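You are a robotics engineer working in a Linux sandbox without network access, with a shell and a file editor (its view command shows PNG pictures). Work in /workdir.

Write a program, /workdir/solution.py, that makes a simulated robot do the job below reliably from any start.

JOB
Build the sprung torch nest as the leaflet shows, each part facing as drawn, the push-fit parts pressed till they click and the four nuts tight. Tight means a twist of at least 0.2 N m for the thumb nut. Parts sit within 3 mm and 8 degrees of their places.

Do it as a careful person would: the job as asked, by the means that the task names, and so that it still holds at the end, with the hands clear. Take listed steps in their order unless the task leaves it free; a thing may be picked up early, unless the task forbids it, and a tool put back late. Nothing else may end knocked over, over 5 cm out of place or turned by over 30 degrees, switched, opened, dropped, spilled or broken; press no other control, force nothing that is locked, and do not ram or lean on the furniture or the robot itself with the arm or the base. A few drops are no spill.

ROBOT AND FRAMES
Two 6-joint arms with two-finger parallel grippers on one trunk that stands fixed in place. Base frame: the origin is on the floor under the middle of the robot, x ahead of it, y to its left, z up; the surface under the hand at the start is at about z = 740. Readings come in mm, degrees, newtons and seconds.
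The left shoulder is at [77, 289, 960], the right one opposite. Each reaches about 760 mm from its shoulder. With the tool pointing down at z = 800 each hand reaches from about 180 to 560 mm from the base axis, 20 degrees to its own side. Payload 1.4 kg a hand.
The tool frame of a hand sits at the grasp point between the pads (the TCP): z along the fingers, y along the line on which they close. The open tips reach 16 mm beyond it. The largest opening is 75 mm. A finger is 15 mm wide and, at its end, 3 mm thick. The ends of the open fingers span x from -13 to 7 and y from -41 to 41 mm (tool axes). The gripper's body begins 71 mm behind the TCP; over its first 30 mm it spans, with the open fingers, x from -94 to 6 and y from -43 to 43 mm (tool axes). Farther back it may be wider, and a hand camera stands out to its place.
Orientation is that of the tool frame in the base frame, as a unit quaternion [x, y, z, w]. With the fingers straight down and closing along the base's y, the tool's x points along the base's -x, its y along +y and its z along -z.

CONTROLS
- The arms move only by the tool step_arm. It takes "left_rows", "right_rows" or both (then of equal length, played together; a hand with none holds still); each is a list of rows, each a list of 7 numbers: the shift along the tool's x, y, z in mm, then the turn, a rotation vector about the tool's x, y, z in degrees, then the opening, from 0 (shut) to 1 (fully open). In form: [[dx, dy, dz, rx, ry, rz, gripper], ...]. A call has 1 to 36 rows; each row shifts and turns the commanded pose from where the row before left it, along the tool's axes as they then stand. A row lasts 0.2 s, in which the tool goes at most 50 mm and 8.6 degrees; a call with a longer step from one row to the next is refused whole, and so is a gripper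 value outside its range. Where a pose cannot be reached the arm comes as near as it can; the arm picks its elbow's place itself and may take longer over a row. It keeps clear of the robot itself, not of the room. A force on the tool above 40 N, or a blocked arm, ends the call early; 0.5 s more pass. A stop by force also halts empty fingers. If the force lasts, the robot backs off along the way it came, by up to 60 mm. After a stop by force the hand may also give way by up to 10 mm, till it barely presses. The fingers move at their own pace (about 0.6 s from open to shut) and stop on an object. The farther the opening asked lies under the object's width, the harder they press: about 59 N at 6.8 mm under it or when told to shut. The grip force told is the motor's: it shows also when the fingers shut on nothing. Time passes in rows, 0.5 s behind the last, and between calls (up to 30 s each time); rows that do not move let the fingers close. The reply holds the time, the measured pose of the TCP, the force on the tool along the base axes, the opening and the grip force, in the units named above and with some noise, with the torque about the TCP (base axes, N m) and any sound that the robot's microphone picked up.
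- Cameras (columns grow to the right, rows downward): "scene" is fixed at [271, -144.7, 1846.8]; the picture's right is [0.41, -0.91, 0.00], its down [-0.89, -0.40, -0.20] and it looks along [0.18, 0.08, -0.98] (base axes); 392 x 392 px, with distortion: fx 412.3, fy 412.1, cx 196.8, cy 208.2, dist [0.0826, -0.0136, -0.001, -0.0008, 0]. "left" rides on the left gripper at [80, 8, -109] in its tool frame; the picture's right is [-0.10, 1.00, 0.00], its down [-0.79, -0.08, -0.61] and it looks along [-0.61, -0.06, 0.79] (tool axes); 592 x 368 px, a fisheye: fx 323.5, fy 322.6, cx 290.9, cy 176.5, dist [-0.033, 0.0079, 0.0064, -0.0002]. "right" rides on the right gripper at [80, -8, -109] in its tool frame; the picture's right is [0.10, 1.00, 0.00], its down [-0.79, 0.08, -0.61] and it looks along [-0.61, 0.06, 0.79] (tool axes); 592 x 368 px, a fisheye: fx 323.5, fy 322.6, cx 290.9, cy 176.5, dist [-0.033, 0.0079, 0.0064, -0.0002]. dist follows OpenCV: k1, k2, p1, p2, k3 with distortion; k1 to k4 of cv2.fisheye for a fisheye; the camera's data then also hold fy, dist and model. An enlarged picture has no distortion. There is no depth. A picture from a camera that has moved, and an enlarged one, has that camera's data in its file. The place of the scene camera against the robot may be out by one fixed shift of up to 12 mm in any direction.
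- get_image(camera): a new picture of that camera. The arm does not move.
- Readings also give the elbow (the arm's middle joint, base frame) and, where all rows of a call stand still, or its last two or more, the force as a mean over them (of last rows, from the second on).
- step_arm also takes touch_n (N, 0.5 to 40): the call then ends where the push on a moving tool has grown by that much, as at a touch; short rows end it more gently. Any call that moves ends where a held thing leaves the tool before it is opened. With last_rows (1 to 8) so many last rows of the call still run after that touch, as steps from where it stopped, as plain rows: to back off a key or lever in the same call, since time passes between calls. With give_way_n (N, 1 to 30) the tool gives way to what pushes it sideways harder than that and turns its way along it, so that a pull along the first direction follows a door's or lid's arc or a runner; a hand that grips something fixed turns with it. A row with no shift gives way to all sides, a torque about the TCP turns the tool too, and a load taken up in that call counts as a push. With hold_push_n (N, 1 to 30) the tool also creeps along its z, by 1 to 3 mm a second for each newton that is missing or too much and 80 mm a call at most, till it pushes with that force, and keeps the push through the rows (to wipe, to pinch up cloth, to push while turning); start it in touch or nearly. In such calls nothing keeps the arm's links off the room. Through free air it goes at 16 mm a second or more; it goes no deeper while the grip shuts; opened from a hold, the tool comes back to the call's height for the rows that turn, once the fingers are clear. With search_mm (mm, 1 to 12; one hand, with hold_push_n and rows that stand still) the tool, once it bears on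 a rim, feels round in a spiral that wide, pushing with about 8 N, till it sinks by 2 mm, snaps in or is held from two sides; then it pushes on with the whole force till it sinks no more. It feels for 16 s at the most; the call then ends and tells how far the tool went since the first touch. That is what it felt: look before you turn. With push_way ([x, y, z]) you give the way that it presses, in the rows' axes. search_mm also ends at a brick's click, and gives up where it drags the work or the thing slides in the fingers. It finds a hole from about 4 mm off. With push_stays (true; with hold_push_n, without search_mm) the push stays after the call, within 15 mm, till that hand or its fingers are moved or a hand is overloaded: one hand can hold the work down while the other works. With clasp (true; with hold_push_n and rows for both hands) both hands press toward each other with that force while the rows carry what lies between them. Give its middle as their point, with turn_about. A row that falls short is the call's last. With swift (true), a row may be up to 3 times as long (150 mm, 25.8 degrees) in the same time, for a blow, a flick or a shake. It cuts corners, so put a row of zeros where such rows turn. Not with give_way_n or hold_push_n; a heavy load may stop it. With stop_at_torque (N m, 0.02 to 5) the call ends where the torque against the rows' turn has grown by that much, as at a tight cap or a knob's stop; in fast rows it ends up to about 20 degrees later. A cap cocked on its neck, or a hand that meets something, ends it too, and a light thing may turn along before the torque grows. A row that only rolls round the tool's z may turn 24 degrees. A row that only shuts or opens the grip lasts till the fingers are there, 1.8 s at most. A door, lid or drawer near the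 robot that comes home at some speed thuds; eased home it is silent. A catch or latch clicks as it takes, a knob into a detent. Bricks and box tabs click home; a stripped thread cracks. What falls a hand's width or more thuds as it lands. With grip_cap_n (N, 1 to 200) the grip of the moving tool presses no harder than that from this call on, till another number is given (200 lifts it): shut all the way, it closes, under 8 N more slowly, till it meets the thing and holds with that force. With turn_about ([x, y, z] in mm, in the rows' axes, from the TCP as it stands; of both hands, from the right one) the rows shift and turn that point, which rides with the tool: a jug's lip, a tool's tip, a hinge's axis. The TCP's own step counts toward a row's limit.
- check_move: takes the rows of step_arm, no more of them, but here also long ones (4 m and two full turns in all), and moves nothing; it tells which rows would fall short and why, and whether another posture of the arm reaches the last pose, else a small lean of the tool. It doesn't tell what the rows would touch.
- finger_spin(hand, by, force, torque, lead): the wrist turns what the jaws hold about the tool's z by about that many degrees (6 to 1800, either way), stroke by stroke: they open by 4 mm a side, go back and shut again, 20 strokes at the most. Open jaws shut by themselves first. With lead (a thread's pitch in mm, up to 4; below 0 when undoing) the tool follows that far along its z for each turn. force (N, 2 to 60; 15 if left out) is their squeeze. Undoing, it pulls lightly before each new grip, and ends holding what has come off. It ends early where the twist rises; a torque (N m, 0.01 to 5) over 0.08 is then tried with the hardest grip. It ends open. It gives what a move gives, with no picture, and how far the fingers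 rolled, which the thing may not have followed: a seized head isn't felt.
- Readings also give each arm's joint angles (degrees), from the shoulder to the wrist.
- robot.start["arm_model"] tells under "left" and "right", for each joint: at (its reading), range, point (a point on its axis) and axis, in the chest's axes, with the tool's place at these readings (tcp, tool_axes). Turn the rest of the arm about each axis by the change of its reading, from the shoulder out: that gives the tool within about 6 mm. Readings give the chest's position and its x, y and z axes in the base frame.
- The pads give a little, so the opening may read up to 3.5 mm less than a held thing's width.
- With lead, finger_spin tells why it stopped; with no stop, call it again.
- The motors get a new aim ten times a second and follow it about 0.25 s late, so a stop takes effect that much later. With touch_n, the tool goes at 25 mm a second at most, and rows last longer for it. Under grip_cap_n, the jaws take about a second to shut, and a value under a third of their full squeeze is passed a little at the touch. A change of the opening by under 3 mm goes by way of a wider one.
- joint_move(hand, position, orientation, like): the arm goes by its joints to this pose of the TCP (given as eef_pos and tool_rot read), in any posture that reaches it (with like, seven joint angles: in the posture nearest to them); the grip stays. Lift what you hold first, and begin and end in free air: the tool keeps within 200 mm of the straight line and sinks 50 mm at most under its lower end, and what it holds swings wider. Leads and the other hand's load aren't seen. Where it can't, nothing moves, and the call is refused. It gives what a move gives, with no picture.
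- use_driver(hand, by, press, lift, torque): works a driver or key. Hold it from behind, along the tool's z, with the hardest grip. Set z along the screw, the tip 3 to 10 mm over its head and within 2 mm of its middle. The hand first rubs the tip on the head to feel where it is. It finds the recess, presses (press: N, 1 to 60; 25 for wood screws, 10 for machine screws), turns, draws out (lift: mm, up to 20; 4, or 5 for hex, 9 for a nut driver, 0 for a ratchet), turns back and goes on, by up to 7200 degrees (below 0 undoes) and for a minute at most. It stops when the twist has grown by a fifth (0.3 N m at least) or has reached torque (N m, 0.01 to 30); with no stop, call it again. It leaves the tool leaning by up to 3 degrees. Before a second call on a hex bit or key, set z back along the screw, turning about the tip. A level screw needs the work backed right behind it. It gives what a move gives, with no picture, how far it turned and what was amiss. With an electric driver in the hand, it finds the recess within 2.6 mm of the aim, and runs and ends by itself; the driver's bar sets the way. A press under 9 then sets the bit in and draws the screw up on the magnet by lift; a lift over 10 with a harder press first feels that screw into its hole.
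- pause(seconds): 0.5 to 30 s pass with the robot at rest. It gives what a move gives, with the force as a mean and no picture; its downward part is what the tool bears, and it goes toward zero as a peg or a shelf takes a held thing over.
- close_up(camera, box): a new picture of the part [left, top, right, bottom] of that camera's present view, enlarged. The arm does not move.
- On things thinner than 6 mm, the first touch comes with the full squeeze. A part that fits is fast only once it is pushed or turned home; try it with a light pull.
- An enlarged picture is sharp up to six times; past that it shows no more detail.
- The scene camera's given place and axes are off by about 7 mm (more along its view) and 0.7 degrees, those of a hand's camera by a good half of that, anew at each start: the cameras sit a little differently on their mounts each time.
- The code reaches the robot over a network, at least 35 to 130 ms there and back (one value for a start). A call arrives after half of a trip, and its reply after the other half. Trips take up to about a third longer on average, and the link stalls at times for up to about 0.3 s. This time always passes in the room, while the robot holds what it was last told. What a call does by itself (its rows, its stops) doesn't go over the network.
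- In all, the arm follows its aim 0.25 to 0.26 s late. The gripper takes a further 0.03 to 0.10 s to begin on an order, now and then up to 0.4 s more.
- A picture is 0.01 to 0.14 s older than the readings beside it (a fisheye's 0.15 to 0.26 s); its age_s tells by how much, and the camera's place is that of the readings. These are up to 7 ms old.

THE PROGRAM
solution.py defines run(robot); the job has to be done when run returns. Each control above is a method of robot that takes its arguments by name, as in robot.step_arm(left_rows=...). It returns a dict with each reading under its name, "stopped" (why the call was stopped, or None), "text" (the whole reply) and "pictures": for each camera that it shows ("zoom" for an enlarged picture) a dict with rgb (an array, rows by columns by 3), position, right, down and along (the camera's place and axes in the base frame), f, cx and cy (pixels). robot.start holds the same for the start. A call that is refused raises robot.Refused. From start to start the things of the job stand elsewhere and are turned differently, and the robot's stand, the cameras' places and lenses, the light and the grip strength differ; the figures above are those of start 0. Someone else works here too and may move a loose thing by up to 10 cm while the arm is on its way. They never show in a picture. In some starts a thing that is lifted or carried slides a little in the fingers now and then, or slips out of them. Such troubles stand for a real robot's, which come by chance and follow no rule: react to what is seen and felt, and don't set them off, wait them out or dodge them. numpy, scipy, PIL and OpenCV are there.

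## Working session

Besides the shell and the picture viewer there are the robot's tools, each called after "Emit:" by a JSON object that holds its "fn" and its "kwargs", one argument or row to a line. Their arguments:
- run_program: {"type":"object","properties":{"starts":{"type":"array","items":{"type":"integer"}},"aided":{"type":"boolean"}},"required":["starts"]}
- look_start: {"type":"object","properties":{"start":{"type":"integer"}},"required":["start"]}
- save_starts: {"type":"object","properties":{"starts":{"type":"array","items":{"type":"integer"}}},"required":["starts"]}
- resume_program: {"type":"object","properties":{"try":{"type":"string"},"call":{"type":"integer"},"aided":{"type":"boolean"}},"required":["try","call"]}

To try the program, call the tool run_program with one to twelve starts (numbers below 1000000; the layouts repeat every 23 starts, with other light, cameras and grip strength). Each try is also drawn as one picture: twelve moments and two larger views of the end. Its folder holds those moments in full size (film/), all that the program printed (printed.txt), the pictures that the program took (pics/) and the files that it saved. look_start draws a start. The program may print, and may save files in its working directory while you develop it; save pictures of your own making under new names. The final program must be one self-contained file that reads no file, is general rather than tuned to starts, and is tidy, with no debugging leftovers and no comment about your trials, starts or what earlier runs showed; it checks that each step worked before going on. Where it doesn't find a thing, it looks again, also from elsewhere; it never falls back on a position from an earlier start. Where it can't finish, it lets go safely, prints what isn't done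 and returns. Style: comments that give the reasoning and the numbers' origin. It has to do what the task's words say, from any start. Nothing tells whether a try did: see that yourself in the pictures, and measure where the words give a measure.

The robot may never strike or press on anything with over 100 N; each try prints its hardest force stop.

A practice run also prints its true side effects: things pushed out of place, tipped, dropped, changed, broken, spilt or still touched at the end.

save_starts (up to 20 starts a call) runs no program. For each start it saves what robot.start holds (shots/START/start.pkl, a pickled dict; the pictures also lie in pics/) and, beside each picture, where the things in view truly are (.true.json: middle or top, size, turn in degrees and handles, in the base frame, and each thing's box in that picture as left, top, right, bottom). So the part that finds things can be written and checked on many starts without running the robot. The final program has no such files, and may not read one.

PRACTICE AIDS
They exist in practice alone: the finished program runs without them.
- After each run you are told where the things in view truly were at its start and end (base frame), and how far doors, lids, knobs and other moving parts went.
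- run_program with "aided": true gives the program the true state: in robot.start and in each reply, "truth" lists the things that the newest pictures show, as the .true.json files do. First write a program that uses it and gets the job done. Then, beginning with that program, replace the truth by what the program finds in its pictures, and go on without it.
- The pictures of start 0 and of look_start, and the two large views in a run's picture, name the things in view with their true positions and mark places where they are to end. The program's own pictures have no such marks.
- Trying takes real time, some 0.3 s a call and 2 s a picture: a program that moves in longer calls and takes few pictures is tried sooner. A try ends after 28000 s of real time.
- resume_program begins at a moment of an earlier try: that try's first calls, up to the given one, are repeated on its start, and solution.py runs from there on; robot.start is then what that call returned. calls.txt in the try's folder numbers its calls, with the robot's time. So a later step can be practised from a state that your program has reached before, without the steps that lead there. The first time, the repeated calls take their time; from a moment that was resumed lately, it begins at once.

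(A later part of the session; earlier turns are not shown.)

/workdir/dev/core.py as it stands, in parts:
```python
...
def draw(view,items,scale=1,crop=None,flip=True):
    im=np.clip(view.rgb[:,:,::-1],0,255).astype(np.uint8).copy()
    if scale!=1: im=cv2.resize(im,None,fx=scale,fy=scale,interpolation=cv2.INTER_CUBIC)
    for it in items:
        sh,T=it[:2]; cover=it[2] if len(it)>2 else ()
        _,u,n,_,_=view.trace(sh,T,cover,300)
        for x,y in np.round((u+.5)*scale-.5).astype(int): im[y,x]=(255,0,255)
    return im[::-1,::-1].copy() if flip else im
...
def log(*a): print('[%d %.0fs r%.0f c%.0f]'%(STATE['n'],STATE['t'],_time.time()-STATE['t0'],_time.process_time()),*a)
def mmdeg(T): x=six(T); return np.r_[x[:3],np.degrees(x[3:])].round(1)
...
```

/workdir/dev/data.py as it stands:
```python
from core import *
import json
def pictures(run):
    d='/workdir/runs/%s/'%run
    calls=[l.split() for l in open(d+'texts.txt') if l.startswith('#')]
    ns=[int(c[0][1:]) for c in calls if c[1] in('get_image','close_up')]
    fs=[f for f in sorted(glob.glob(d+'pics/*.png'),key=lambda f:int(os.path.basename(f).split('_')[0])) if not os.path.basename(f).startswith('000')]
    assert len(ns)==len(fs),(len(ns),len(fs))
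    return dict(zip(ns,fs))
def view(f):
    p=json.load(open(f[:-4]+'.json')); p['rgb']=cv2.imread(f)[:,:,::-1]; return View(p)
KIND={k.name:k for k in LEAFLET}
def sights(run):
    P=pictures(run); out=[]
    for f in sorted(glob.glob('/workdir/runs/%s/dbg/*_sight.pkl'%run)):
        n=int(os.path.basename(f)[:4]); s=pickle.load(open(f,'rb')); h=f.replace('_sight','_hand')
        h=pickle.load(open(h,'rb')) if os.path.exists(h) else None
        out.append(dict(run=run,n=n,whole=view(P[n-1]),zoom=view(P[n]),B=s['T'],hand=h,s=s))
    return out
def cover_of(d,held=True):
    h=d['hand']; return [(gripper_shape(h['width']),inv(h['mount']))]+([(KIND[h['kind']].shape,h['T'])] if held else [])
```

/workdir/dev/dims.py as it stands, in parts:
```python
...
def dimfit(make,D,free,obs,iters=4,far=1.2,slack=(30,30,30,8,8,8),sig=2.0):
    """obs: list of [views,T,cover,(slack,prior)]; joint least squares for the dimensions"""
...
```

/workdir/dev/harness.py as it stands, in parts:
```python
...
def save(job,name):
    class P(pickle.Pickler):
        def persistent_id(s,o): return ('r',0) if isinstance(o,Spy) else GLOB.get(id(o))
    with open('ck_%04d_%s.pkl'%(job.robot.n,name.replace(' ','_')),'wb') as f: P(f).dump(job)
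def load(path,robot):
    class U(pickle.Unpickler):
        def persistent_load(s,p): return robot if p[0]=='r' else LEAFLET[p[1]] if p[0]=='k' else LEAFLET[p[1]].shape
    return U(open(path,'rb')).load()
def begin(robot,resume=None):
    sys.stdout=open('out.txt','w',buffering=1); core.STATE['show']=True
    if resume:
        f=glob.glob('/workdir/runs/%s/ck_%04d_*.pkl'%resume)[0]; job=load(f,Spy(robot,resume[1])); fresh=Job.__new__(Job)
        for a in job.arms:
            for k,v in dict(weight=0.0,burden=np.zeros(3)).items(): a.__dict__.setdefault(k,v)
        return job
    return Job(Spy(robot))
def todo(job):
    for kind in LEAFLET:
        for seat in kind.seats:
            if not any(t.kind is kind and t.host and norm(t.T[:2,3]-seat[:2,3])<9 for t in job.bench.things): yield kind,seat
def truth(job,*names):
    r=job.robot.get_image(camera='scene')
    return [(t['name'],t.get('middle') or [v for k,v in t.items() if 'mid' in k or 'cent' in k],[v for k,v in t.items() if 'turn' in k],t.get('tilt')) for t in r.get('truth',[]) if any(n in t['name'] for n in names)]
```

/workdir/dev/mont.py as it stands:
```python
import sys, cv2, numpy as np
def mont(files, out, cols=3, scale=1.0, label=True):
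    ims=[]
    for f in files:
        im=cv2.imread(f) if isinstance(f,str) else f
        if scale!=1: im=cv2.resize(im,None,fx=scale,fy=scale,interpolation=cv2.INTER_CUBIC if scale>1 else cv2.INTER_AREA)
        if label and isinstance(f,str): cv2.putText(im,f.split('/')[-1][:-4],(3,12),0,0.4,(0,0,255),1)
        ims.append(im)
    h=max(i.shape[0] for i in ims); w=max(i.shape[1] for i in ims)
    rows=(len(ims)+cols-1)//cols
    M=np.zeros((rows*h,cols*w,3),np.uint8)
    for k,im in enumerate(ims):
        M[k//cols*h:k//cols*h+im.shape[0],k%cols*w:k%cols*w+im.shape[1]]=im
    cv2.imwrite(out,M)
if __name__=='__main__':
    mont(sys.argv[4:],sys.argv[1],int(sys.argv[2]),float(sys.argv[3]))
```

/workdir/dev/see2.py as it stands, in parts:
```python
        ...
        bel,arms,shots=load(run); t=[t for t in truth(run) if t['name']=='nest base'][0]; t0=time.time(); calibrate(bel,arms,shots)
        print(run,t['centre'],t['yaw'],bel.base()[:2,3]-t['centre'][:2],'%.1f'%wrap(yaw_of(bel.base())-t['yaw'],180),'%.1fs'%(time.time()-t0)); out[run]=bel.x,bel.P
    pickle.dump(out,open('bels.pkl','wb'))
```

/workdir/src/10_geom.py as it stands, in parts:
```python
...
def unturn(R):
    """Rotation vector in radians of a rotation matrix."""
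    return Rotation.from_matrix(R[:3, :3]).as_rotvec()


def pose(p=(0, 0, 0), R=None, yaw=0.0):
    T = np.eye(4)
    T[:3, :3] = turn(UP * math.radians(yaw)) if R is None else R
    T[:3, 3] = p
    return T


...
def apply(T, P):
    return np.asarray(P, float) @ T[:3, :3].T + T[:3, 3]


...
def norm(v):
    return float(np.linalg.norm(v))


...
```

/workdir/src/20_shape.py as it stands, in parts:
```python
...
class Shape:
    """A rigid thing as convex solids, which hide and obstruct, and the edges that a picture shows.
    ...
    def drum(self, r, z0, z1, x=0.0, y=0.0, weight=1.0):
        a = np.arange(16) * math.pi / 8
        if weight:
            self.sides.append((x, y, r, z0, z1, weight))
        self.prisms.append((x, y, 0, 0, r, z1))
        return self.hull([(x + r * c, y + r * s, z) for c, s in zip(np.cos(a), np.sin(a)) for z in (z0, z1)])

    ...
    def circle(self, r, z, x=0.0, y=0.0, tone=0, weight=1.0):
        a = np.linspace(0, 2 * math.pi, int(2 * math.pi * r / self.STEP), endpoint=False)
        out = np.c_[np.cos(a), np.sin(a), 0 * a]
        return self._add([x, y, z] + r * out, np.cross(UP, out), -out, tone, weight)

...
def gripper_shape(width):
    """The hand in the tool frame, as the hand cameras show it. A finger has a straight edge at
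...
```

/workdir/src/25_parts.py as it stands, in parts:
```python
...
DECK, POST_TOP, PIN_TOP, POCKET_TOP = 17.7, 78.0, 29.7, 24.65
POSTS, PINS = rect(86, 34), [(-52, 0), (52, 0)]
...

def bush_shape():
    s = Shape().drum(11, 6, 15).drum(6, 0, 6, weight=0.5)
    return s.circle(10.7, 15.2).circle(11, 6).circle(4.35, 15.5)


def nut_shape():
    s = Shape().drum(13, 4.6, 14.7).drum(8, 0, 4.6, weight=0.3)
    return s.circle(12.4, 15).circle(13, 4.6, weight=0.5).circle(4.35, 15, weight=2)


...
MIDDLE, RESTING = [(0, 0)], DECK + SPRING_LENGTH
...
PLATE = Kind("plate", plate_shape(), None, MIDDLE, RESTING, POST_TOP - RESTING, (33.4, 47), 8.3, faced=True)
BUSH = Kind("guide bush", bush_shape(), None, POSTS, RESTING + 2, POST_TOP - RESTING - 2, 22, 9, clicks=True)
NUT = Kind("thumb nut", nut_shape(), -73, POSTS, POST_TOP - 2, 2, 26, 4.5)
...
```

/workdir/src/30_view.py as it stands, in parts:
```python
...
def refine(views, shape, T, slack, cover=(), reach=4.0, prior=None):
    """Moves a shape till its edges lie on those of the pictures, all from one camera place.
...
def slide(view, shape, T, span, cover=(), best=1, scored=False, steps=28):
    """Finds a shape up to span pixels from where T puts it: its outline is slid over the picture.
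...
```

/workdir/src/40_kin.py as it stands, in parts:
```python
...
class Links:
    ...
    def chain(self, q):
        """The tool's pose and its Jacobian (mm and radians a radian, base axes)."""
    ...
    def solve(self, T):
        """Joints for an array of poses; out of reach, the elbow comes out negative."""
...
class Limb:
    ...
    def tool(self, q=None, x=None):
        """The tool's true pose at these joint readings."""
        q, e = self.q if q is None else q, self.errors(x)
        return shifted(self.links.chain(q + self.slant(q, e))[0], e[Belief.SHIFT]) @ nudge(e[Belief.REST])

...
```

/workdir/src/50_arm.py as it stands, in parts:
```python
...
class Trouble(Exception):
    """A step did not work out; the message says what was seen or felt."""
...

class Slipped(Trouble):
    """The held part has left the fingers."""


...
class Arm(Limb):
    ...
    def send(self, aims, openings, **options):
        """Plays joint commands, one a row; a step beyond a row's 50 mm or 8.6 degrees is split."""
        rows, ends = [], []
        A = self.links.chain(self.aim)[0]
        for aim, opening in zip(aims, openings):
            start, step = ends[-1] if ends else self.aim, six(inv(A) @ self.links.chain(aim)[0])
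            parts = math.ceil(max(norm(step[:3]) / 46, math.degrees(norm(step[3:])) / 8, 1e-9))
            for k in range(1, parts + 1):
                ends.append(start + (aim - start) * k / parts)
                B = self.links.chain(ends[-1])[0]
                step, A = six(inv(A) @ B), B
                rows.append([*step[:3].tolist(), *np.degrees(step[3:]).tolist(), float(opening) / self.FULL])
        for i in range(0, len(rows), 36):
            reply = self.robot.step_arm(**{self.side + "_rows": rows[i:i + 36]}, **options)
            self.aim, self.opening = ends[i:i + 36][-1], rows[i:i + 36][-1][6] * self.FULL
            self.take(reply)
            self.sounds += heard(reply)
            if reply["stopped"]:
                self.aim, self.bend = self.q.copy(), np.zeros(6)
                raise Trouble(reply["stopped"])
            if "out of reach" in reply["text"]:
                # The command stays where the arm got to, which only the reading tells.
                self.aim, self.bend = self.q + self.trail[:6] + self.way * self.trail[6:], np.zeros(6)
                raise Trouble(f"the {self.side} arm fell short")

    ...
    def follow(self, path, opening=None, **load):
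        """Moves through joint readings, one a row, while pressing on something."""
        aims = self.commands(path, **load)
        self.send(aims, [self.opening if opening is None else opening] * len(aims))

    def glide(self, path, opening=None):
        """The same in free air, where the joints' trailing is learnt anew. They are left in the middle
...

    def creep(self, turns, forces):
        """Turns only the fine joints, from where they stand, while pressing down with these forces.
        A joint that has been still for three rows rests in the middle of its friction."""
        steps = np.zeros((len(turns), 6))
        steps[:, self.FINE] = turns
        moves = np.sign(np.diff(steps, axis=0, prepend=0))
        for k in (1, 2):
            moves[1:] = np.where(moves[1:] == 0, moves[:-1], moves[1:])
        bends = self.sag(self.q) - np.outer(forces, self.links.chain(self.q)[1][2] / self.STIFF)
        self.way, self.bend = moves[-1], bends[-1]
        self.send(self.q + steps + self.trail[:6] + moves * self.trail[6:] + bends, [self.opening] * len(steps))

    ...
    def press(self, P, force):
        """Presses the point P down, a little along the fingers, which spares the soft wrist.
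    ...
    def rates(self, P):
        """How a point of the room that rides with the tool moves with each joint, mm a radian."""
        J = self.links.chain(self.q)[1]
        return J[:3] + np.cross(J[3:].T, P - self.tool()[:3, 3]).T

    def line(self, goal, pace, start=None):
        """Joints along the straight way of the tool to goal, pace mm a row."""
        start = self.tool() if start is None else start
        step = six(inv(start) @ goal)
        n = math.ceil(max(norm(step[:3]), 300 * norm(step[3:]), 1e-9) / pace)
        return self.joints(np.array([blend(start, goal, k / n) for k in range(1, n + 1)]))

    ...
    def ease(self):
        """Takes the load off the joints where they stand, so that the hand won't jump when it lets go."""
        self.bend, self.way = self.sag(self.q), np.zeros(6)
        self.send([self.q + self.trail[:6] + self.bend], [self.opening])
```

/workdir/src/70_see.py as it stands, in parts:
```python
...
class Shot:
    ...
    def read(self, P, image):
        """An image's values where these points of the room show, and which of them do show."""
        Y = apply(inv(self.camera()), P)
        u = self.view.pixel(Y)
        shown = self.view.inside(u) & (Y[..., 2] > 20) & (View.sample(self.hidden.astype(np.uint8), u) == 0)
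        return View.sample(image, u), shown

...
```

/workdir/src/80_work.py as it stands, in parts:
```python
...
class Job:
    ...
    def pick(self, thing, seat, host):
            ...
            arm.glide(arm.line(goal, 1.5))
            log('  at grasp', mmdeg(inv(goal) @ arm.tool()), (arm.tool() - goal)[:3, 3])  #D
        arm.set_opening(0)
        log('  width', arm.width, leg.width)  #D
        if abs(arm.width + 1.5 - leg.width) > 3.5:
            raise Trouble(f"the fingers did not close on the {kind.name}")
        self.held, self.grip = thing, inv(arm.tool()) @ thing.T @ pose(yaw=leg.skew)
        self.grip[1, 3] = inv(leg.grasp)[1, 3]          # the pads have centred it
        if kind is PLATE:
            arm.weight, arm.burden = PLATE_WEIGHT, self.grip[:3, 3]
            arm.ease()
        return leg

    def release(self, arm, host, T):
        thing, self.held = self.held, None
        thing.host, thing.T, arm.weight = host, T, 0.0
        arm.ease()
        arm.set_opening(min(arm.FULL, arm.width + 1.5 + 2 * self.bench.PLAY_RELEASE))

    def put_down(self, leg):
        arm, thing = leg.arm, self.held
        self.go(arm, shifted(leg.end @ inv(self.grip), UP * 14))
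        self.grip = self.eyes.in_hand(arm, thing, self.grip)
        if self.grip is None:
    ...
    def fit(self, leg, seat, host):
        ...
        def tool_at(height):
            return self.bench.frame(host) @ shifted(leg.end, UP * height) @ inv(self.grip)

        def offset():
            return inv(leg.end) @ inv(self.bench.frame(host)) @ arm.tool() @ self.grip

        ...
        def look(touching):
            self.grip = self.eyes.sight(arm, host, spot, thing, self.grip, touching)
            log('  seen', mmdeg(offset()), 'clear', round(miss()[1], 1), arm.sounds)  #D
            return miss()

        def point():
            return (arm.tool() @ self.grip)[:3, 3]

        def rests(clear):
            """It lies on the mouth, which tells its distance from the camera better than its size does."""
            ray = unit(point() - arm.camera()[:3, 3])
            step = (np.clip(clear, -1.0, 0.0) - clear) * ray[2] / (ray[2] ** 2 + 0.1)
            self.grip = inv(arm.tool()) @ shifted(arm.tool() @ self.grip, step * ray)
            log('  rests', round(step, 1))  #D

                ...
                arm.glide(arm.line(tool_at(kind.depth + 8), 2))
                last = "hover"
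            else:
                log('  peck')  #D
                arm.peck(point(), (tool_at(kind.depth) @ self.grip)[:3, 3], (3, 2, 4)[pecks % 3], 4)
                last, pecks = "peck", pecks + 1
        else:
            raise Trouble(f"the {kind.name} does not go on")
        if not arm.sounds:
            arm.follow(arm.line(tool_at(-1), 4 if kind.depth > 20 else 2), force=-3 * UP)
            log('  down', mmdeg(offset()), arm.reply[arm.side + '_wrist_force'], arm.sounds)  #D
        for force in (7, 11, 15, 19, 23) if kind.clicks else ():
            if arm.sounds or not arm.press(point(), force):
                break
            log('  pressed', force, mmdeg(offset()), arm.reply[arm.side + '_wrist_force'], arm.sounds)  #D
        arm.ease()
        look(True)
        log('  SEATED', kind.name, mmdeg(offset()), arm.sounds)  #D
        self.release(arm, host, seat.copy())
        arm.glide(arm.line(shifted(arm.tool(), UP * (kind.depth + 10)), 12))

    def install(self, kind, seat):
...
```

View /workdir/v/a.png

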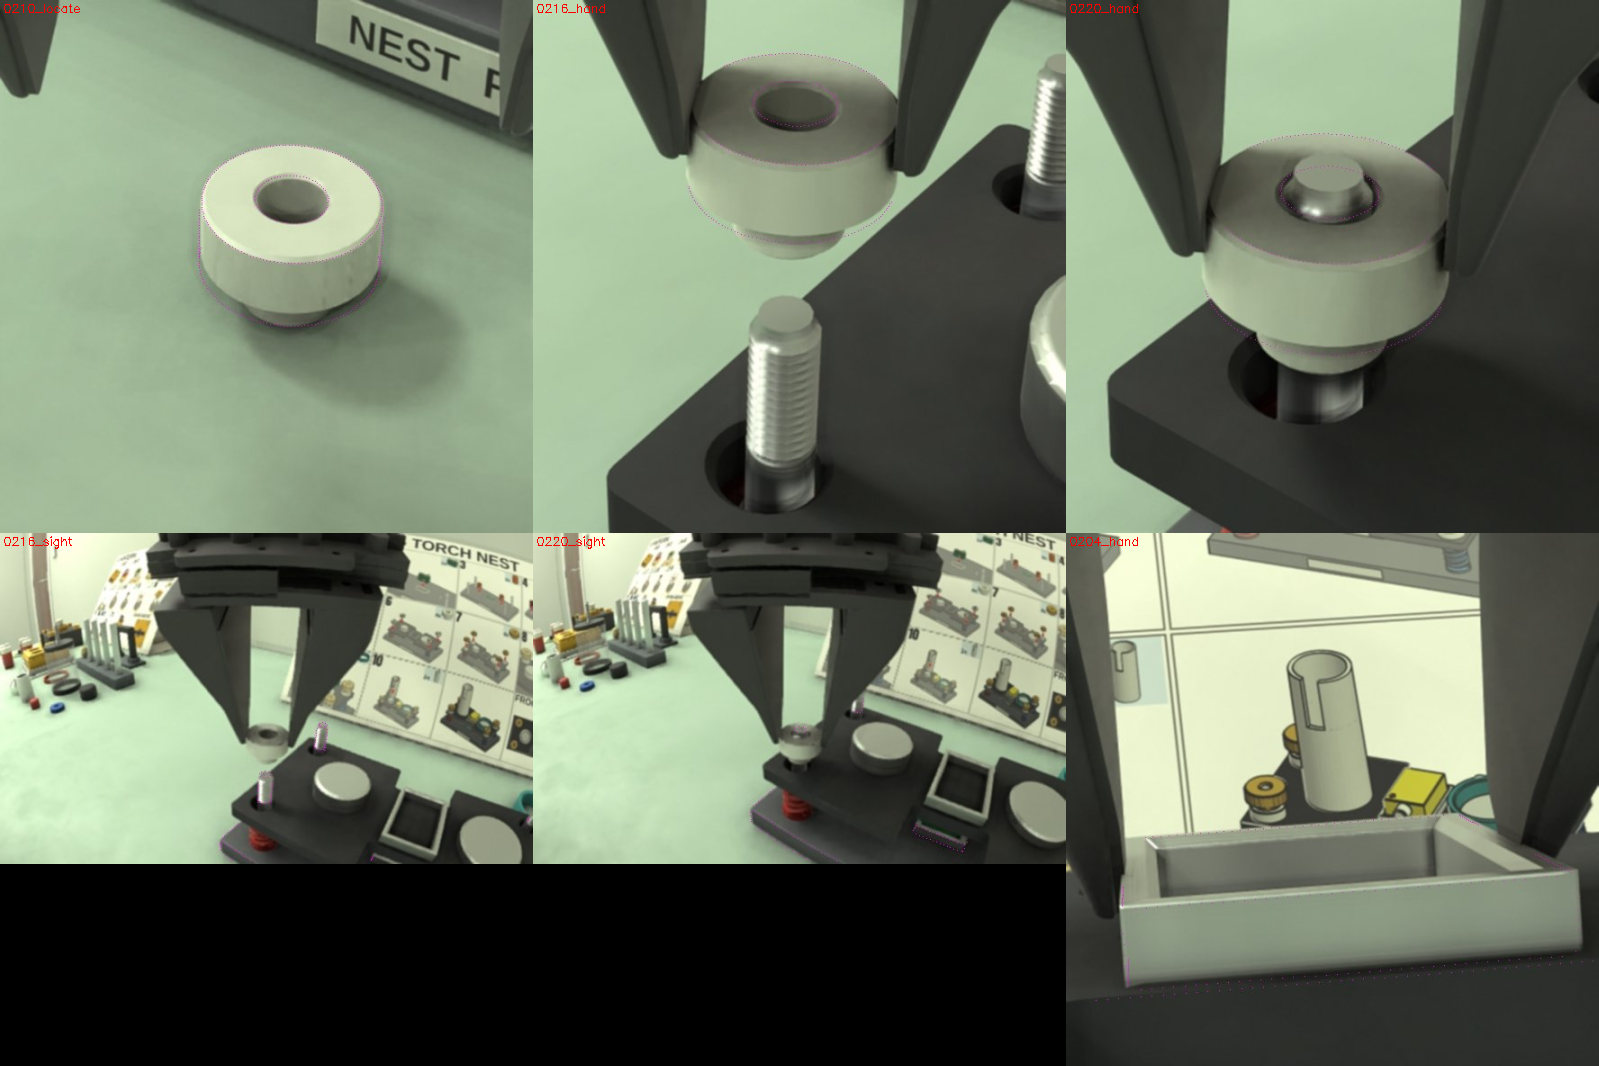

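```bash
cd /workdir; python3 - <<'E'
import json,glob
S={}
for f in glob.glob('shots/*/pics/*.true.json'):
    for t in json.load(open(f))['things']: S.setdefault(t['name'],set()).add(tuple(t['size']))
for k,v in S.items(): print(k,v)
E
ls v | tr '\n' ' '; cat dev/dims.py dev/t14.py
```

```text
nest base {(220.0, 104.0, 78.0)}
die spring {(19.0, 19.0, 30.0)}
nest plate {(200.0, 96.0, 21.0)}
guide bush {(22.0, 22.0, 16.0)}
limit switch {(28.0, 14.0, 29.0)}
stop buffer {(18.0, 18.0, 25.0)}
thumb nut {(26.0, 26.0, 15.0)}
a.png b.png base.png c.png c59.png c84.png plate.png from core import *
def dimfit(make,D,free,obs,iters=4,far=1.2,slack=(30,30,30,8,8,8),sig=2.0):
    """obs: list of [views,T,cover,(slack,prior)]; joint least squares for the dimensions"""
    D={k:v+(np.random.rand()*.02 if k in free else 0) for k,v in D.items()}; D0=dict(D)
    for it in range(iters):
        sh=make(D); alts=[make({**D,k:D[k]+1e-5}) for k in free]
        H=np.eye(len(free))/sig**2; g=np.array([(D0[k]-D[k])/sig**2 for k in free]); shares=[]
        for o in obs:
            sl,pr=(o[3],o[4]) if len(o)>3 else (slack,None)
            f=refine(o[0],sh,o[1],sl,o[2],2.0,pr); o[1]=T=f.T; shares.append(f.share); AA=[];rr=[];ww=[]
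            for v in o[0]:
                P,u,n,tone,w=v.trace(sh,T,o[2]); 
                dP=[v.trace(a,T,o[2])[0] for a in alts]
                if any(len(x)!=len(P) for x in dP) or len(P)<8: continue
                zoom=v.focal[0]/323.5; span=max(2,far*zoom); steps=np.arange(-span-.5,span+.6,.25); G=v.contrast(u,n,tone,steps)
                peak=(G[:,1:-1]>=G[:,:-2])&(G[:,1:-1]>G[:,2:]); vote=np.sqrt(G[:,1:-1])*peak*np.exp(-.7*(steps[1:-1]/span)**2); k=vote.argmax(1)+1
                s=steps[k]; seen=np.clip((G[np.arange(len(k)),k]-1.5)/4,0,1)*(vote.max(1)>0); sg=.25+.09*zoom
                Y=apply(T,P); pull=np.stack([((v.pixel(Y+.01*T[:3,a])-u)*n).sum(1)/.01 for a in range(3)],1)
                AA.append(np.c_[pull,np.cross(P,pull),np.stack([((x-P)*pull).sum(1)/1e-5 for x in dP],1)]/sg); rr.append(s/sg); ww.append(w*seen/(1+(s/sg/2.5)**2)**2*min(1,100/w.sum()))
            if not AA: continue
            A=np.vstack(AA); r=np.concatenate(rr); w=np.concatenate(ww); N=A.T@(A*w[:,None]); b=A.T@(w*r)
            hold=np.diag(1/np.r_[sl[:3],np.radians(sl[3:])]**2); N[:6,:6]+=hold
            if pr is not None: b[:6]-=hold@six(inv(pr)@T)
            K=np.linalg.solve(N[:6,:6],N[:6,6:]); H+=N[6:,6:]-N[6:,:6]@K; g+=b[6:]-K.T@b[:6]
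        x=np.linalg.solve(H,g)
        for k,dx in zip(free,x): D[k]+=dx
    sd=np.sqrt(np.diag(np.linalg.inv(H)))
    print('share %.2f'%np.mean(shares),' '.join('%s=%.2f(%.2f)'%(k,D[k],e) for k,e in zip(free,sd)))
    return D
from data import *
from dims import *
def make(D):
    s=Shape().casing(14,D['hy'],D['top'],D['c']).roller(D['r'],D['rx'],D['rz'],-D['ry'],D['ry'],weight=2)
    x0,x1,w,z0,z1=D['x0'],D['x1'],D['w'],D['z0'],D['z1']
    s.block(x0,x1,-w,w,z0,z1)
    return s.loop([(x0,-w),(x1,-w),(x1,w),(x0,w)],z1,trim=1.01,weight=.5)
obs=[]
for f in sorted(glob.glob('../runs/02[1-5]_start*/dbg/*_locate.pkl')):
    h=pickle.load(open(f,'rb'))
    if h['kind']!='limit switch' or '023' in f: continue
    run=f.split('/')[2]; n=int(os.path.basename(f)[:4])
    try: v=view(pictures(run)[n])
    except AssertionError: continue
    obs.append([[v],h['T'],[(gripper_shape(h['width']),inv(h['mount']))]])
print(len(obs))
D=dict(hy=7,top=18,c=.8,r=3,rx=11,rz=26,ry=3,x0=-14,x1=9,w=2.5,z0=21.5,z1=22.5)
import dims
Shape.STEP=0.4
D=dimfit(make,D,['hy','top','c','r','rx','rz','ry','x0','w','z1'],obs,iters=4)
pickle.dump(D,open('sw.pkl','wb'))
sh=make(D)
mont([draw(o[0][0],[(sh,o[1],o[2])],1.3) for o in obs[1:18:3]],'../v/a.png',3,.7)
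```

View /workdir/runs/026_start1/film.png

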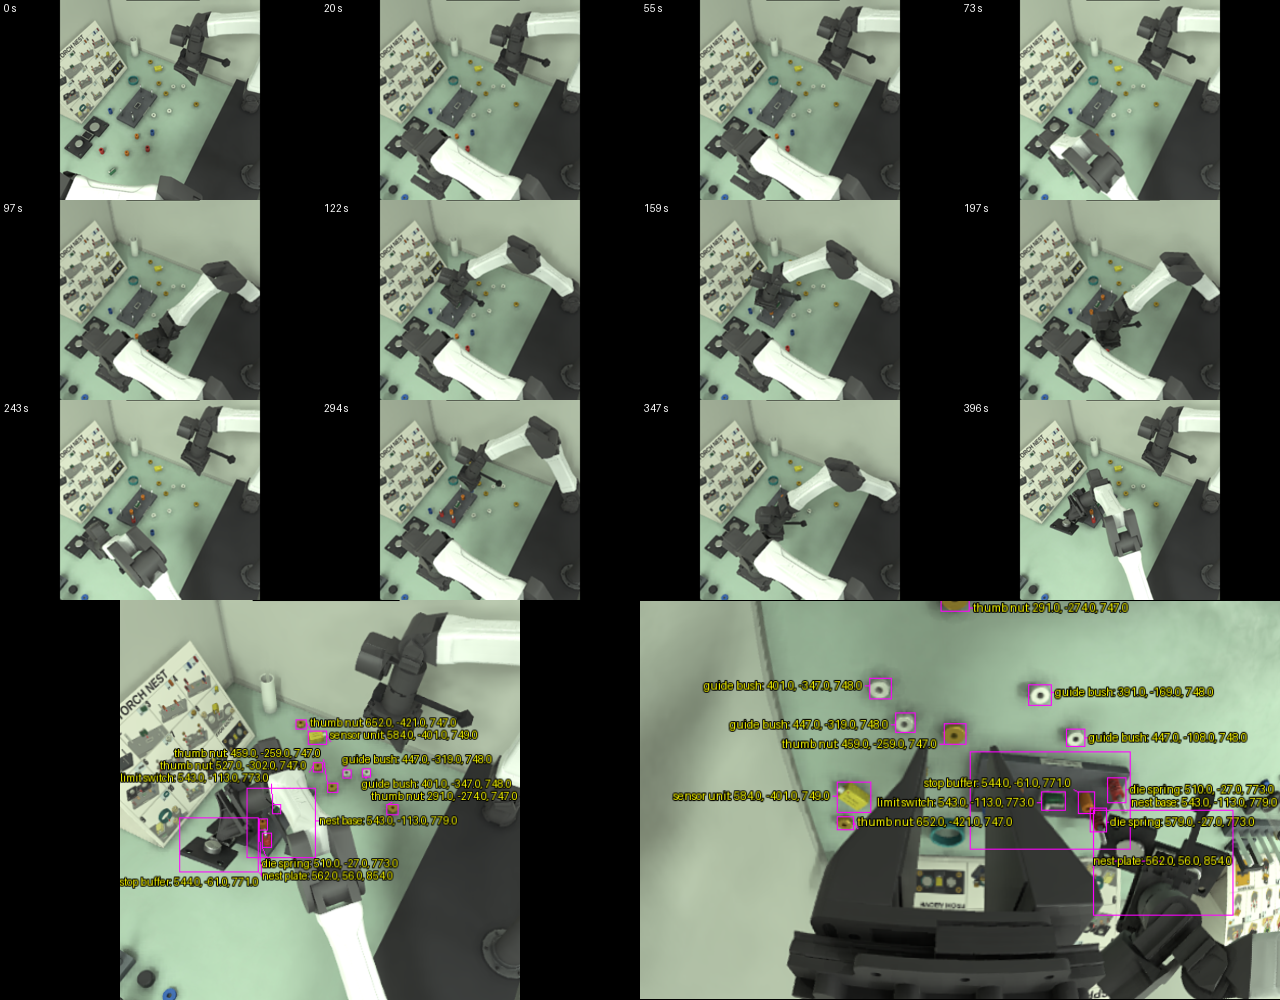

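```bash
cd /workdir; ls runs/*/pics | grep -c zoom; ls runs | head -12; find . -iname "*leaf*" | head; ls runs/001_start0/pics | head -30
```

```text
1238
002_start0
003_start1
004_start1
005_start10
005_start4
005_start5
005_start7
006_start1
007_start1
007_start5
008_start1
009_start1ls: cannot access 'runs/001_start0/pics': No such file or directory
```

```bash
cd /workdir; ls runs/002_start0/pics runs/003_start1/pics | tr '\n' ' '
```

```text
runs/002_start0/pics: 000_left.json 000_left.png 000_right.json 000_right.png 000_scene.json 000_scene.png 001_zoom.json 001_zoom.png 002_zoom.json 002_zoom.png 003_zoom.json 003_zoom.png 004_zoom.json 004_zoom.png 005_zoom.json 005_zoom.png 006_zoom.json 006_zoom.png 007_zoom.json 007_zoom.png 008_zoom.json 008_zoom.png 009_zoom.json 009_zoom.png  runs/003_start1/pics: 000_left.json 000_left.png 000_right.json 000_right.png 000_scene.json 000_scene.png 029_right.json 029_right.png 030_zoom.json 030_zoom.png 031_zoom.json 031_zoom.png 
```

```bash
cd /workdir; python3 dev/mont.py v/a.png 2 1.3 runs/003_start1/pics/030_zoom.png runs/003_start1/pics/031_zoom.png; python3 -c "
import cv2; i=cv2.imread('v/a.png'); cv2.imwrite('v/a.png',i[::-1,::-1]); print(i.shape)"
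```

```text
(770, 1540, 3)
```

View /workdir/v/a.png

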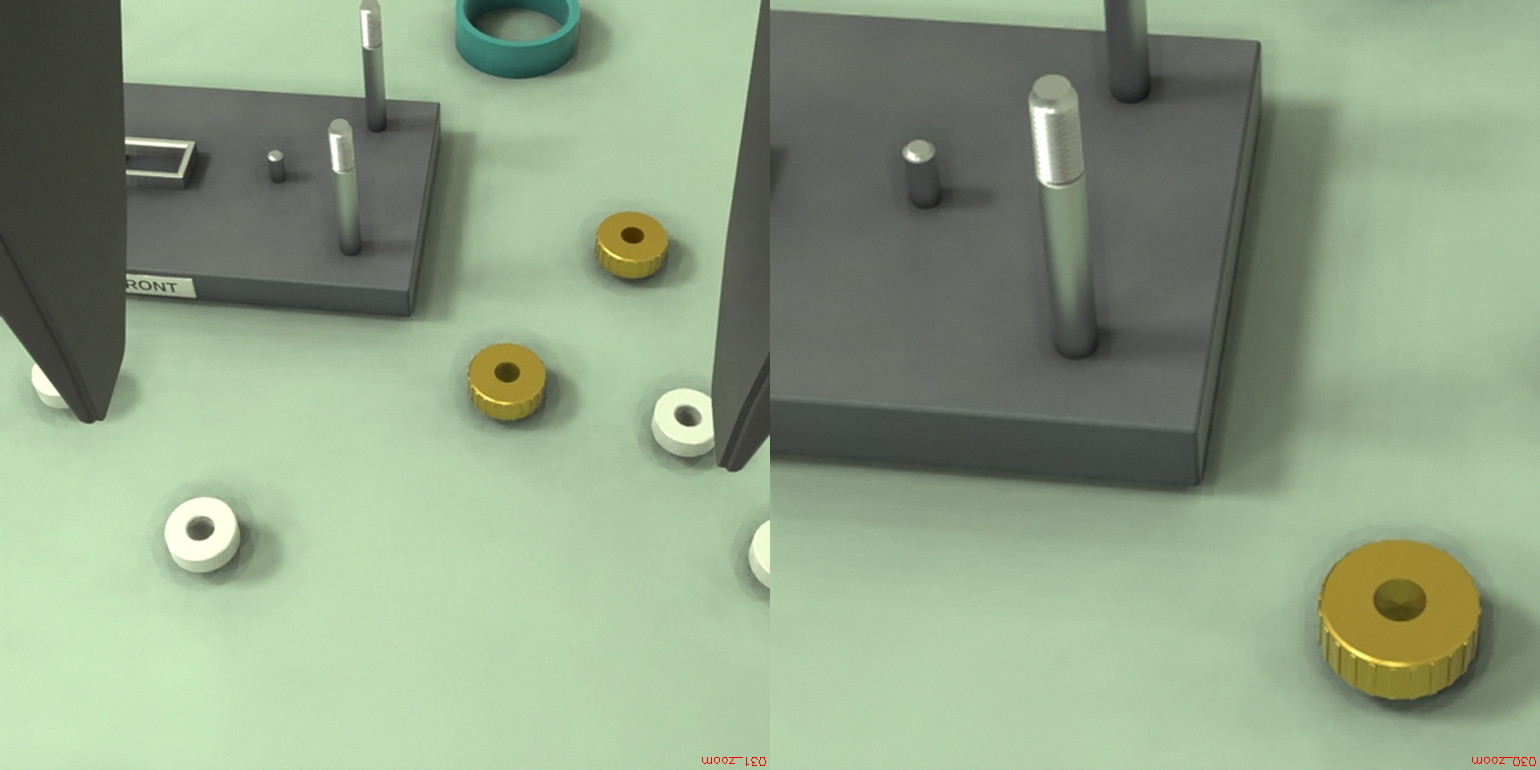

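```bash
cd /workdir; ls runs/004_start1/pics | tr '\n' ' '; python3 dev/mont.py v/a.png 5 0.45 runs/002_start0/pics/00[1-9]_zoom.png runs/004_start1/pics/*zoom.png
```

```text
000_left.json 000_left.png 000_right.json 000_right.png 000_scene.json 000_scene.png 002_right.json 002_right.png 003_scene.json 003_scene.png 005_right.json 005_right.png 006_zoom.json 006_zoom.png 007_scene.json 007_scene.png 009_right.json 009_right.png 010_zoom.json 010_zoom.png 012_right.json 012_right.png 013_scene.json 013_scene.png 015_right.json 015_right.png 016_scene.json 016_scene.png 
```

View /workdir/v/a.png

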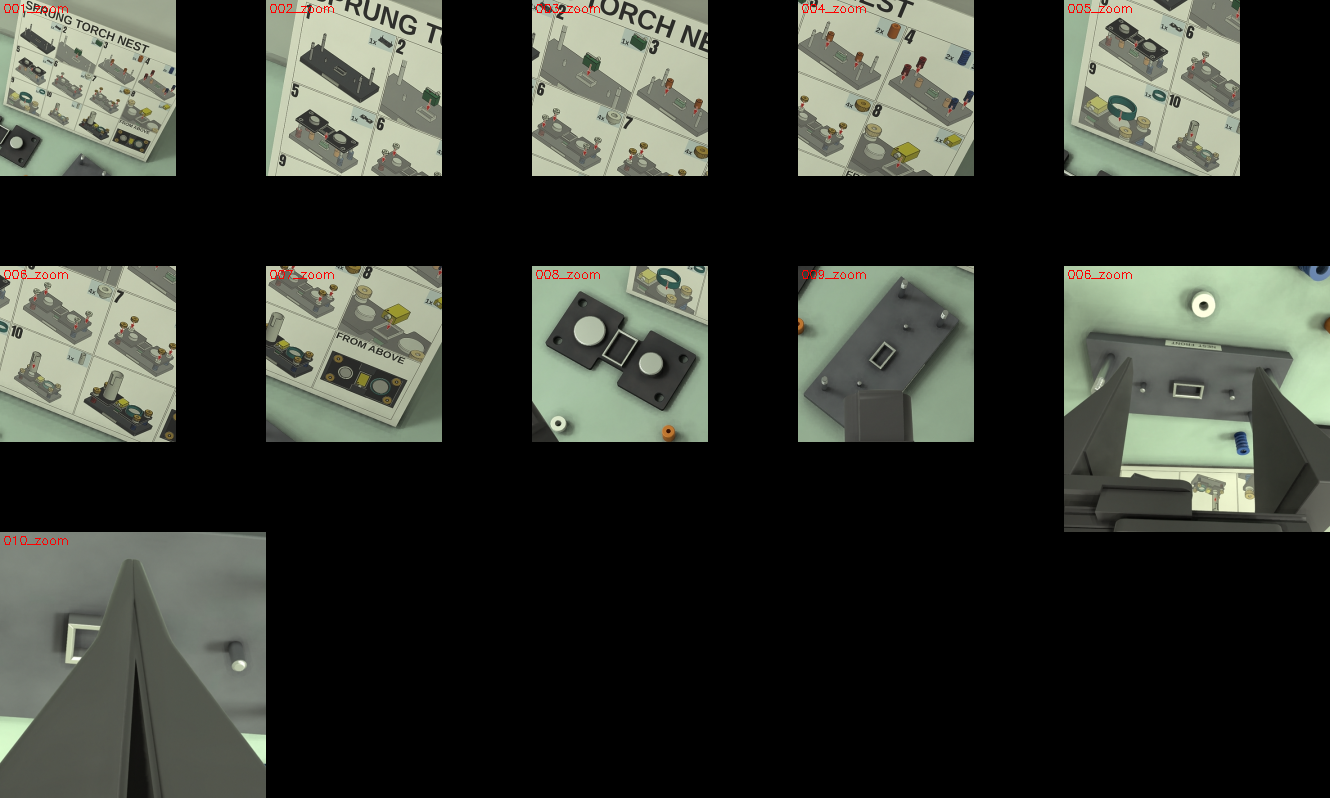

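```bash
cd /workdir/dev; cat > t16.py <<'E'
from data import *
from dims import *
def make(D):
    s=Shape().drum(11,D['f'],15.4).drum(D['rs'],1.5,8,weight=.5)
    return s.circle(D['rt'],D['zt']).circle(11,D['f']).circle(D['rh'],16).circle(D['rb'],0,weight=.5)
obs=[]
for run in ('026_start0','029_start1'):
  P=pictures(run)
  for f in sorted(glob.glob('../runs/%s/dbg/*_locate.pkl'%run)+glob.glob('../runs/%s/dbg/*_hand.pkl'%run)):
    h=pickle.load(open(f,'rb'))
    if h['kind']!='guide bush': continue
    n=int(os.path.basename(f)[:4]); v=view(P[n]); cover=[(gripper_shape(h['width']),inv(h['mount']))]
    sh=make(dict(f=8,rs=6,rt=10.6,zt=16,rh=4.3,rb=5.2)); pr=h['prior'] if 'locate' in f else h['T']
    fits=[]
    for sc in (.96,.98,1,1.02,1.04):
        T=pose(h['T'][:3,3]*sc,pr[:3,:3]); fits+=[refine([v],sh,S,(9,9,9,.7,.7,.1),cover,2,T) for S in slide(v,sh,T,30,cover,2)]
    b=max(fits,key=lambda f:f.share); print(n,round(b.share,2),mmdeg(inv(h['T'])@b.T))
    obs.append([[v],b.T,cover,(9,9,9,.7,.7,.1),b.T])
D=dimfit(make,dict(f=8,rs=6,rt=10.6,zt=16,rh=4.3,rb=5.2),['f','rs','rt','zt','rh','rb'],obs,iters=4)
sh=make(D)
mont([draw(o[0][0],[(sh,o[1],o[2])],1) for o in obs],'../v/a.png',4,.7)
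E
python3 t16.py
```

```text
304 0.77 [-0.   0.2 -1.  -0.1  1.9  0. ]
312 0.76 [-1.9 -1.9  1.8 -0.5  0.8 -0. ]
316 0.74 [-1.8 -2.   1.4 -1.3  1.2 -0. ]
325 0.74 [-1.9 -1.9  1.4 -1.2  1.2 -0. ]
330 0.82 [-1.1  0.1 -0.3  0.3  1.6  0. ]
210 0.79 [ 1.1  0.6 -1.7 -0.8  1.4 -0. ]
216 0.71 [-1.9 -1.2  0.5 -0.   0.4 -0. ]
220 0.79 [-2.1 -1.4  0.7 -0.2  0.4  0. ]
share 0.90 f=8.39(0.02) rs=5.96(0.06) rt=10.54(0.02) zt=16.47(0.01) rh=4.27(0.01) rb=4.78(0.03)
```

View /workdir/v/a.png

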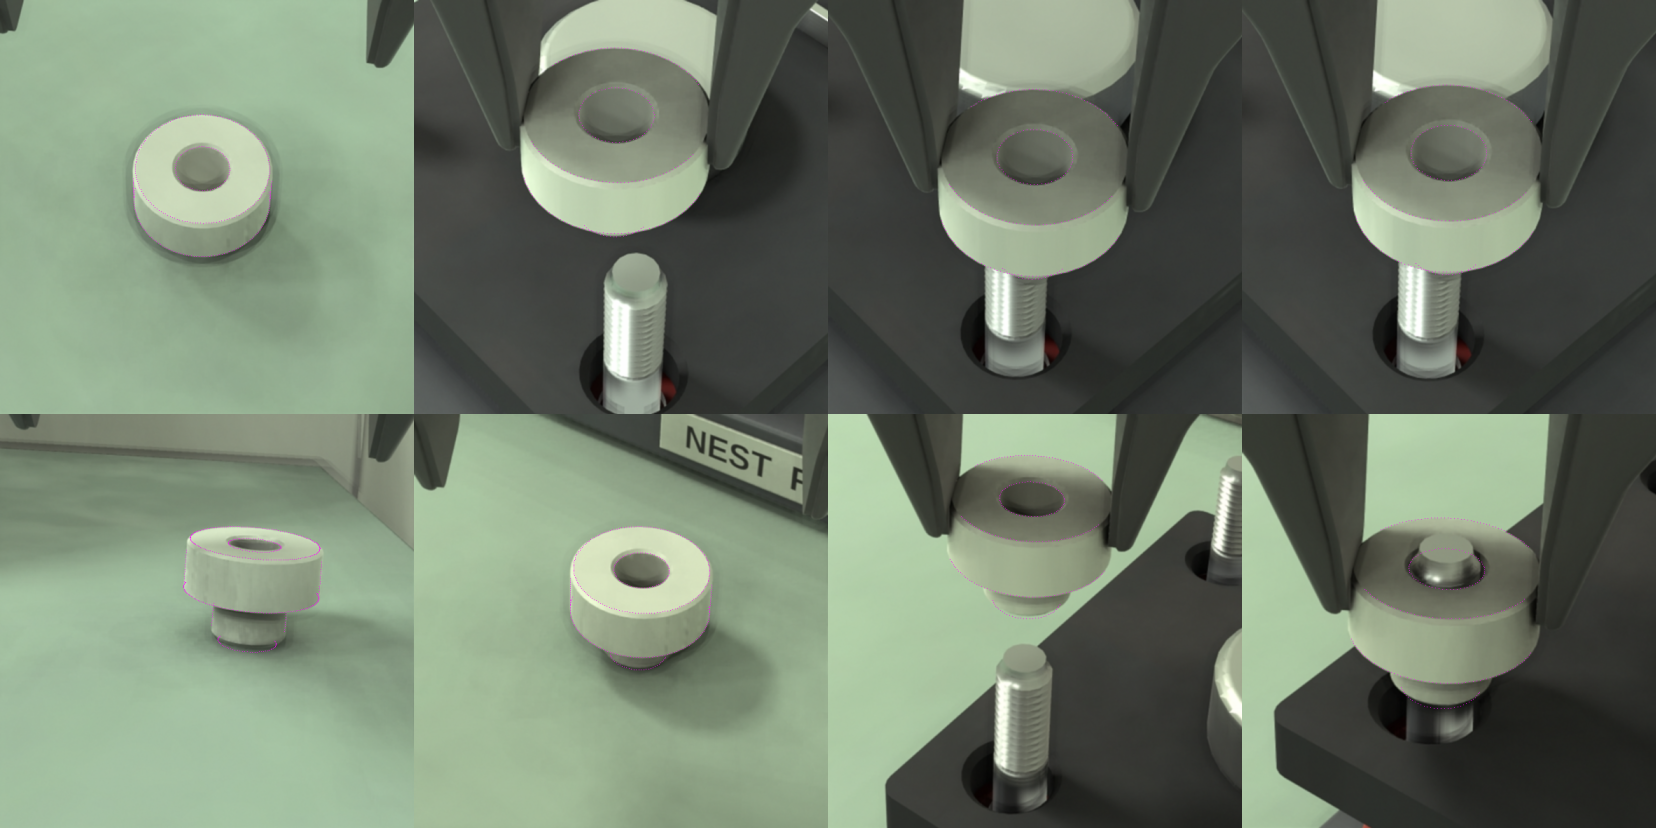

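```bash
cd /workdir; cat > dev/ed.py <<'E'
def sub(f,a,b,n=1):
    f='/workdir/src/'+f if '/' not in f else f
    s=open(f).read(); assert s.count(a)>=1,(f,a); open(f,'w').write(s.replace(a,b) if n==0 else s.replace(a,b,n))
def between(f,a,b,new):
    f='/workdir/src/'+f if '/' not in f else f
    s=open(f).read(); i=s.index(a); j=s.index(b,i) if b else len(s); open(f,'w').write(s[:i]+new+s[j:])
E
python3 - <<'E'
import sys; sys.path.insert(0,'dev')
from ed import *
between('25_parts.py','def bush_shape','def nut_shape','''def bush_shape():
    s = Shape().drum(11, 8, 15.2).drum(5.95, 1.2, 8, weight=0.5)
    return s.circle(10.55, 16.05).circle(11, 8).circle(4.27, 15.6).circle(4.8, -0.3, weight=0.5)


''')
sub('25_parts.py','RESTING + 2, POST_TOP - RESTING - 2, 22, 9,','RESTING, POST_TOP - RESTING, 22, 10.3,')
sub('50_arm.py','class Slipped(Trouble):','''class Stopped(Trouble):
    """The robot ended a move early."""


class Slipped(Trouble):''')
sub('50_arm.py','raise Trouble(reply["stopped"])','raise Stopped(reply["stopped"])')
sub('50_arm.py','    def creep(self','''    def trim(self, goal, P):
        """A small, exact move toward goal, as far as it goes without the elbow. The place of the point P and
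        the turn about the vertical count most: a lean of 1 degree weighs as much as 0.7 mm."""
        T, use = self.tool(), [0, 1, 3, 4, 5]
        J = np.vstack([self.rates(P), self.links.chain(self.q)[1][3:]])[:, use]
        weights = np.array([1, 1, 0.6, 40, 40, 90])
        q = self.q.copy()
        q[use] += np.linalg.lstsq(J * weights[:, None], weights * np.r_[apply(goal @ inv(T), P) - P, unturn(goal @ inv(T))], rcond=None)[0]
        self.glide(np.array([q]))

    def creep(self''')
sub('80_work.py','''        if not arm.sounds:
            arm.follow(arm.line(tool_at(-1)''','''        if kind is PLATE:
            # The bushes' chamfers take up only 1.5 mm, so the holes are centred on the posts before it rests.
            arm.glide(arm.line(tool_at(5), 3))
            for _ in range(5):
                look(True)
                corners = np.c_[POSTS, np.zeros(4)]
                worst = np.linalg.norm((apply(offset(), corners) - corners)[:, :2], axis=1).max()
                log('  worst %.1f' % worst)  #D
                if worst < 0.8:
                    break
                arm.trim(tool_at(4), point())
            down = np.linalg.solve(arm.rates(point())[:, arm.FINE], -UP)
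            arm.creep(np.outer(np.linspace(0, offset()[2, 3] + 2, 12), down), np.r_[np.zeros(8), np.linspace(0, arm.weight, 4)])
        elif not arm.sounds:
            arm.follow(arm.line(tool_at(-1)''')
sub('80_work.py','''            if arm.sounds or not arm.press(point(), force):
                break
''','''            try:
                if arm.sounds or not arm.press(point(), force):
                    break
            except Stopped:             # the jolt as a part goes home can trip the force limit
                log('  jolt')  #D
''')
sub('80_work.py','''        arm.ease()
        look(True)''','''        arm.weight = 0.0
        arm.ease()
        look(True)''')
sub('/workdir/dev/harness.py',"t.get('middle') or [v for k,v in t.items() if 'mid' in k or 'cent' in k],[v for k,v in t.items() if 'turn' in k],","t['centre'],t['yaw'],")
E
cat > solution.py <<'E'
import sys; sys.path.insert(0,'/workdir/dev')
from harness import *
def run(robot):
    job=begin(robot,('026_start1',186))
    try:
        for kind,seat in todo(job):
            if kind is NUT: break
            job.install(kind,seat); save(job,kind.name); print(truth(job,'plate','bush'))
    except Exception: traceback.print_exc(file=sys.stdout)
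E
cd dev; python3 -c "import harness"
```

```text
(no output)
```

Emit:
{"fn": "resume_program", "kwargs": {
  "try": "026_start1",
  "call": 186,
  "aided": true
}}

```text
start 1: the program ran to its end; ended at 389 s after 8 calls; force stops 0; side effects: none; picture: runs/030_start1/film.png
truly, at the start (base frame, mm): nest base middle [544.0, -113.0, 779.0], turned -91.0 degrees; die spring middle [379.0, 61.0, 755.0], turned -97.0 degrees; die spring middle [646.0, -22.0, 755.0], turned -93.0 degrees; die spring middle [551.0, 169.0, 755.0], turned -172.0 degrees; die spring middle [402.0, -20.0, 755.0], turned 103.0 degrees; nest plate middle [659.0, 138.0, 751.0], turned -91.0 degrees; guide bush middle [391.0, -169.0, 748.0], turned 155.0 degrees; guide bush middle [447.0, -108.0, 748.0], turned -63.0 degrees; guide bush middle [401.0, -347.0, 748.0], turned 88.0 degrees; guide bush middle [447.0, -319.0, 748.0], turned -106.0 degrees; limit switch middle [457.0, 220.0, 755.0], turned 74.0 degrees; stop buffer middle [448.0, 123.0, 753.0], turned 162.0 degrees; stop buffer middle [455.0, 31.0, 753.0], turned 102.0 degrees; thumb nut middle [652.0, -421.0, 747.0], turned 158.0 degrees; thumb nut middle [291.0, -274.0, 747.0], turned -134.0 degrees; thumb nut middle [459.0, -259.0, 747.0], turned 179.0 degrees
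truly, at the end (base frame, mm): nest base middle [543.0, -113.0, 779.0], turned -91.0 degrees; die spring middle [511.0, -26.0, 773.0], turned -117.0 degrees; die spring middle [578.0, -27.0, 773.0], turned 164.0 degrees; die spring middle [509.0, -198.0, 773.0], turned 72.0 degrees; nest plate middle [636.0, -10.0, 760.0], turned -78.0 degrees; guide bush middle [391.0, -169.0, 748.0], turned 155.0 degrees; guide bush middle [447.0, -108.0, 748.0], turned -63.0 degrees; guide bush middle [401.0, -347.0, 748.0], turned 88.0 degrees; guide bush middle [447.0, -319.0, 748.0], turned -106.0 degrees; limit switch middle [544.0, -111.0, 776.0], turned -91.0 degrees; stop buffer middle [544.0, -61.0, 771.0], turned 92.0 degrees; thumb nut middle [652.0, -421.0, 747.0], turned 158.0 degrees; thumb nut middle [291.0, -274.0, 747.0], turned -134.0 degrees; thumb nut middle [459.0, -259.0, 747.0], turned 179.0 degrees; thumb nut middle [527.0, -302.0, 747.0], turned 109.0 degrees; sensor unit middle [584.0, -401.0, 749.0], turned -46.0 degrees
```

```bash
cd /workdir; cat runs/030_start1/out.txt | sed 's/ r[0-9]* c[0-9]*\]/]/'| cut -c1-170; tail -20 runs/030_start1/texts.txt | grep -v ^right; python3 dev/mont.py v/a.png 2 1 runs/030_start1/film/11*.png runs/030_start1/film/10*.png
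```

```text
[0 0s] leg plate left last (649,139) h-1 t50 q[-18  57  68   3 -12 -11] (535,-111) h-1 t50 q[-48  64  40  34 -34 -35]
[189 379s] locate plate [0.67] [ 1.09  0.56 -1.59] z -1.6 yaw -91 lean 0.3
[191 383s]   at grasp [-0.8 -0.7 -0.4  0.1 -0.1  0. ] [ 0.23 -0.67  0.89]
[192 384s]   width 32.9 33.4
Traceback (most recent call last):
  File "solution.py", line 8, in run
    job.install(kind,seat); save(job,kind.name); print(truth(job,'plate','bush'))
    ~~~~~~~~~~~^^^^^^^^^^^
  File "/workdir/dev/../src/80_work.py", line 172, in install
    self.fit(leg, seat, host)
    ~~~~~~~~^^^^^^^^^^^^^^^^^
  File "/workdir/dev/../src/80_work.py", line 105, in fit
    self.go(arm, tool_at(kind.depth + 12))
    ~~~~~~~^^^^^^^^^^^^^^^^^^^^^^^^^^^^^^^
  File "/workdir/dev/../src/80_work.py", line 19, in go
    arm.glide(path, opening)
    ~~~~~~~~~^^^^^^^^^^^^^^^
  File "/workdir/dev/../src/50_arm.py", line 109, in glide
    self.send(aims, [self.opening if opening is None else opening] * len(aims))
    ~~~~~~~~~^^^^^^^^^^^^^^^^^^^^^^^^^^^^^^^^^^^^^^^^^^^^^^^^^^^^^^^^^^^^^^^^^^
  File "/workdir/dev/../src/50_arm.py", line 80, in send
    raise Stopped(reply["stopped"])
core.Stopped: stopped in row 14 (left hand): the held thing left the tool; the commanded pose is now the measured one
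left_eef_pos: [609.4, -28.5, 908.1]
left_tool_rot: [-0.014, 0.882, -0.048, 0.469]
left_wrist_force: [1.7, -0.6, 0.6]
left_moment: [-0.1, -0.01, 0.0]
left_gripper_width: 0.2
left_finger_force: 39.3
left_joint angles: [35.7, 52.5, 0.0, 59.9, 15.5, 115.1, 25.1]
left_elbow: [244.1, 167.1, 1119.6]
left joints allow a turn about the tool's z of: [140.0, -90.0]
chest position: [0.1, 0.1, 959.9]
chest axes: [[1.0, -0.0001, 0.0], [0.0001, 1.0, -0.0001], [0.0, 0.0001, 1.0]]
stopped in row 14 (left hand): the held thing left the tool; the commanded pose is now the measured one
```

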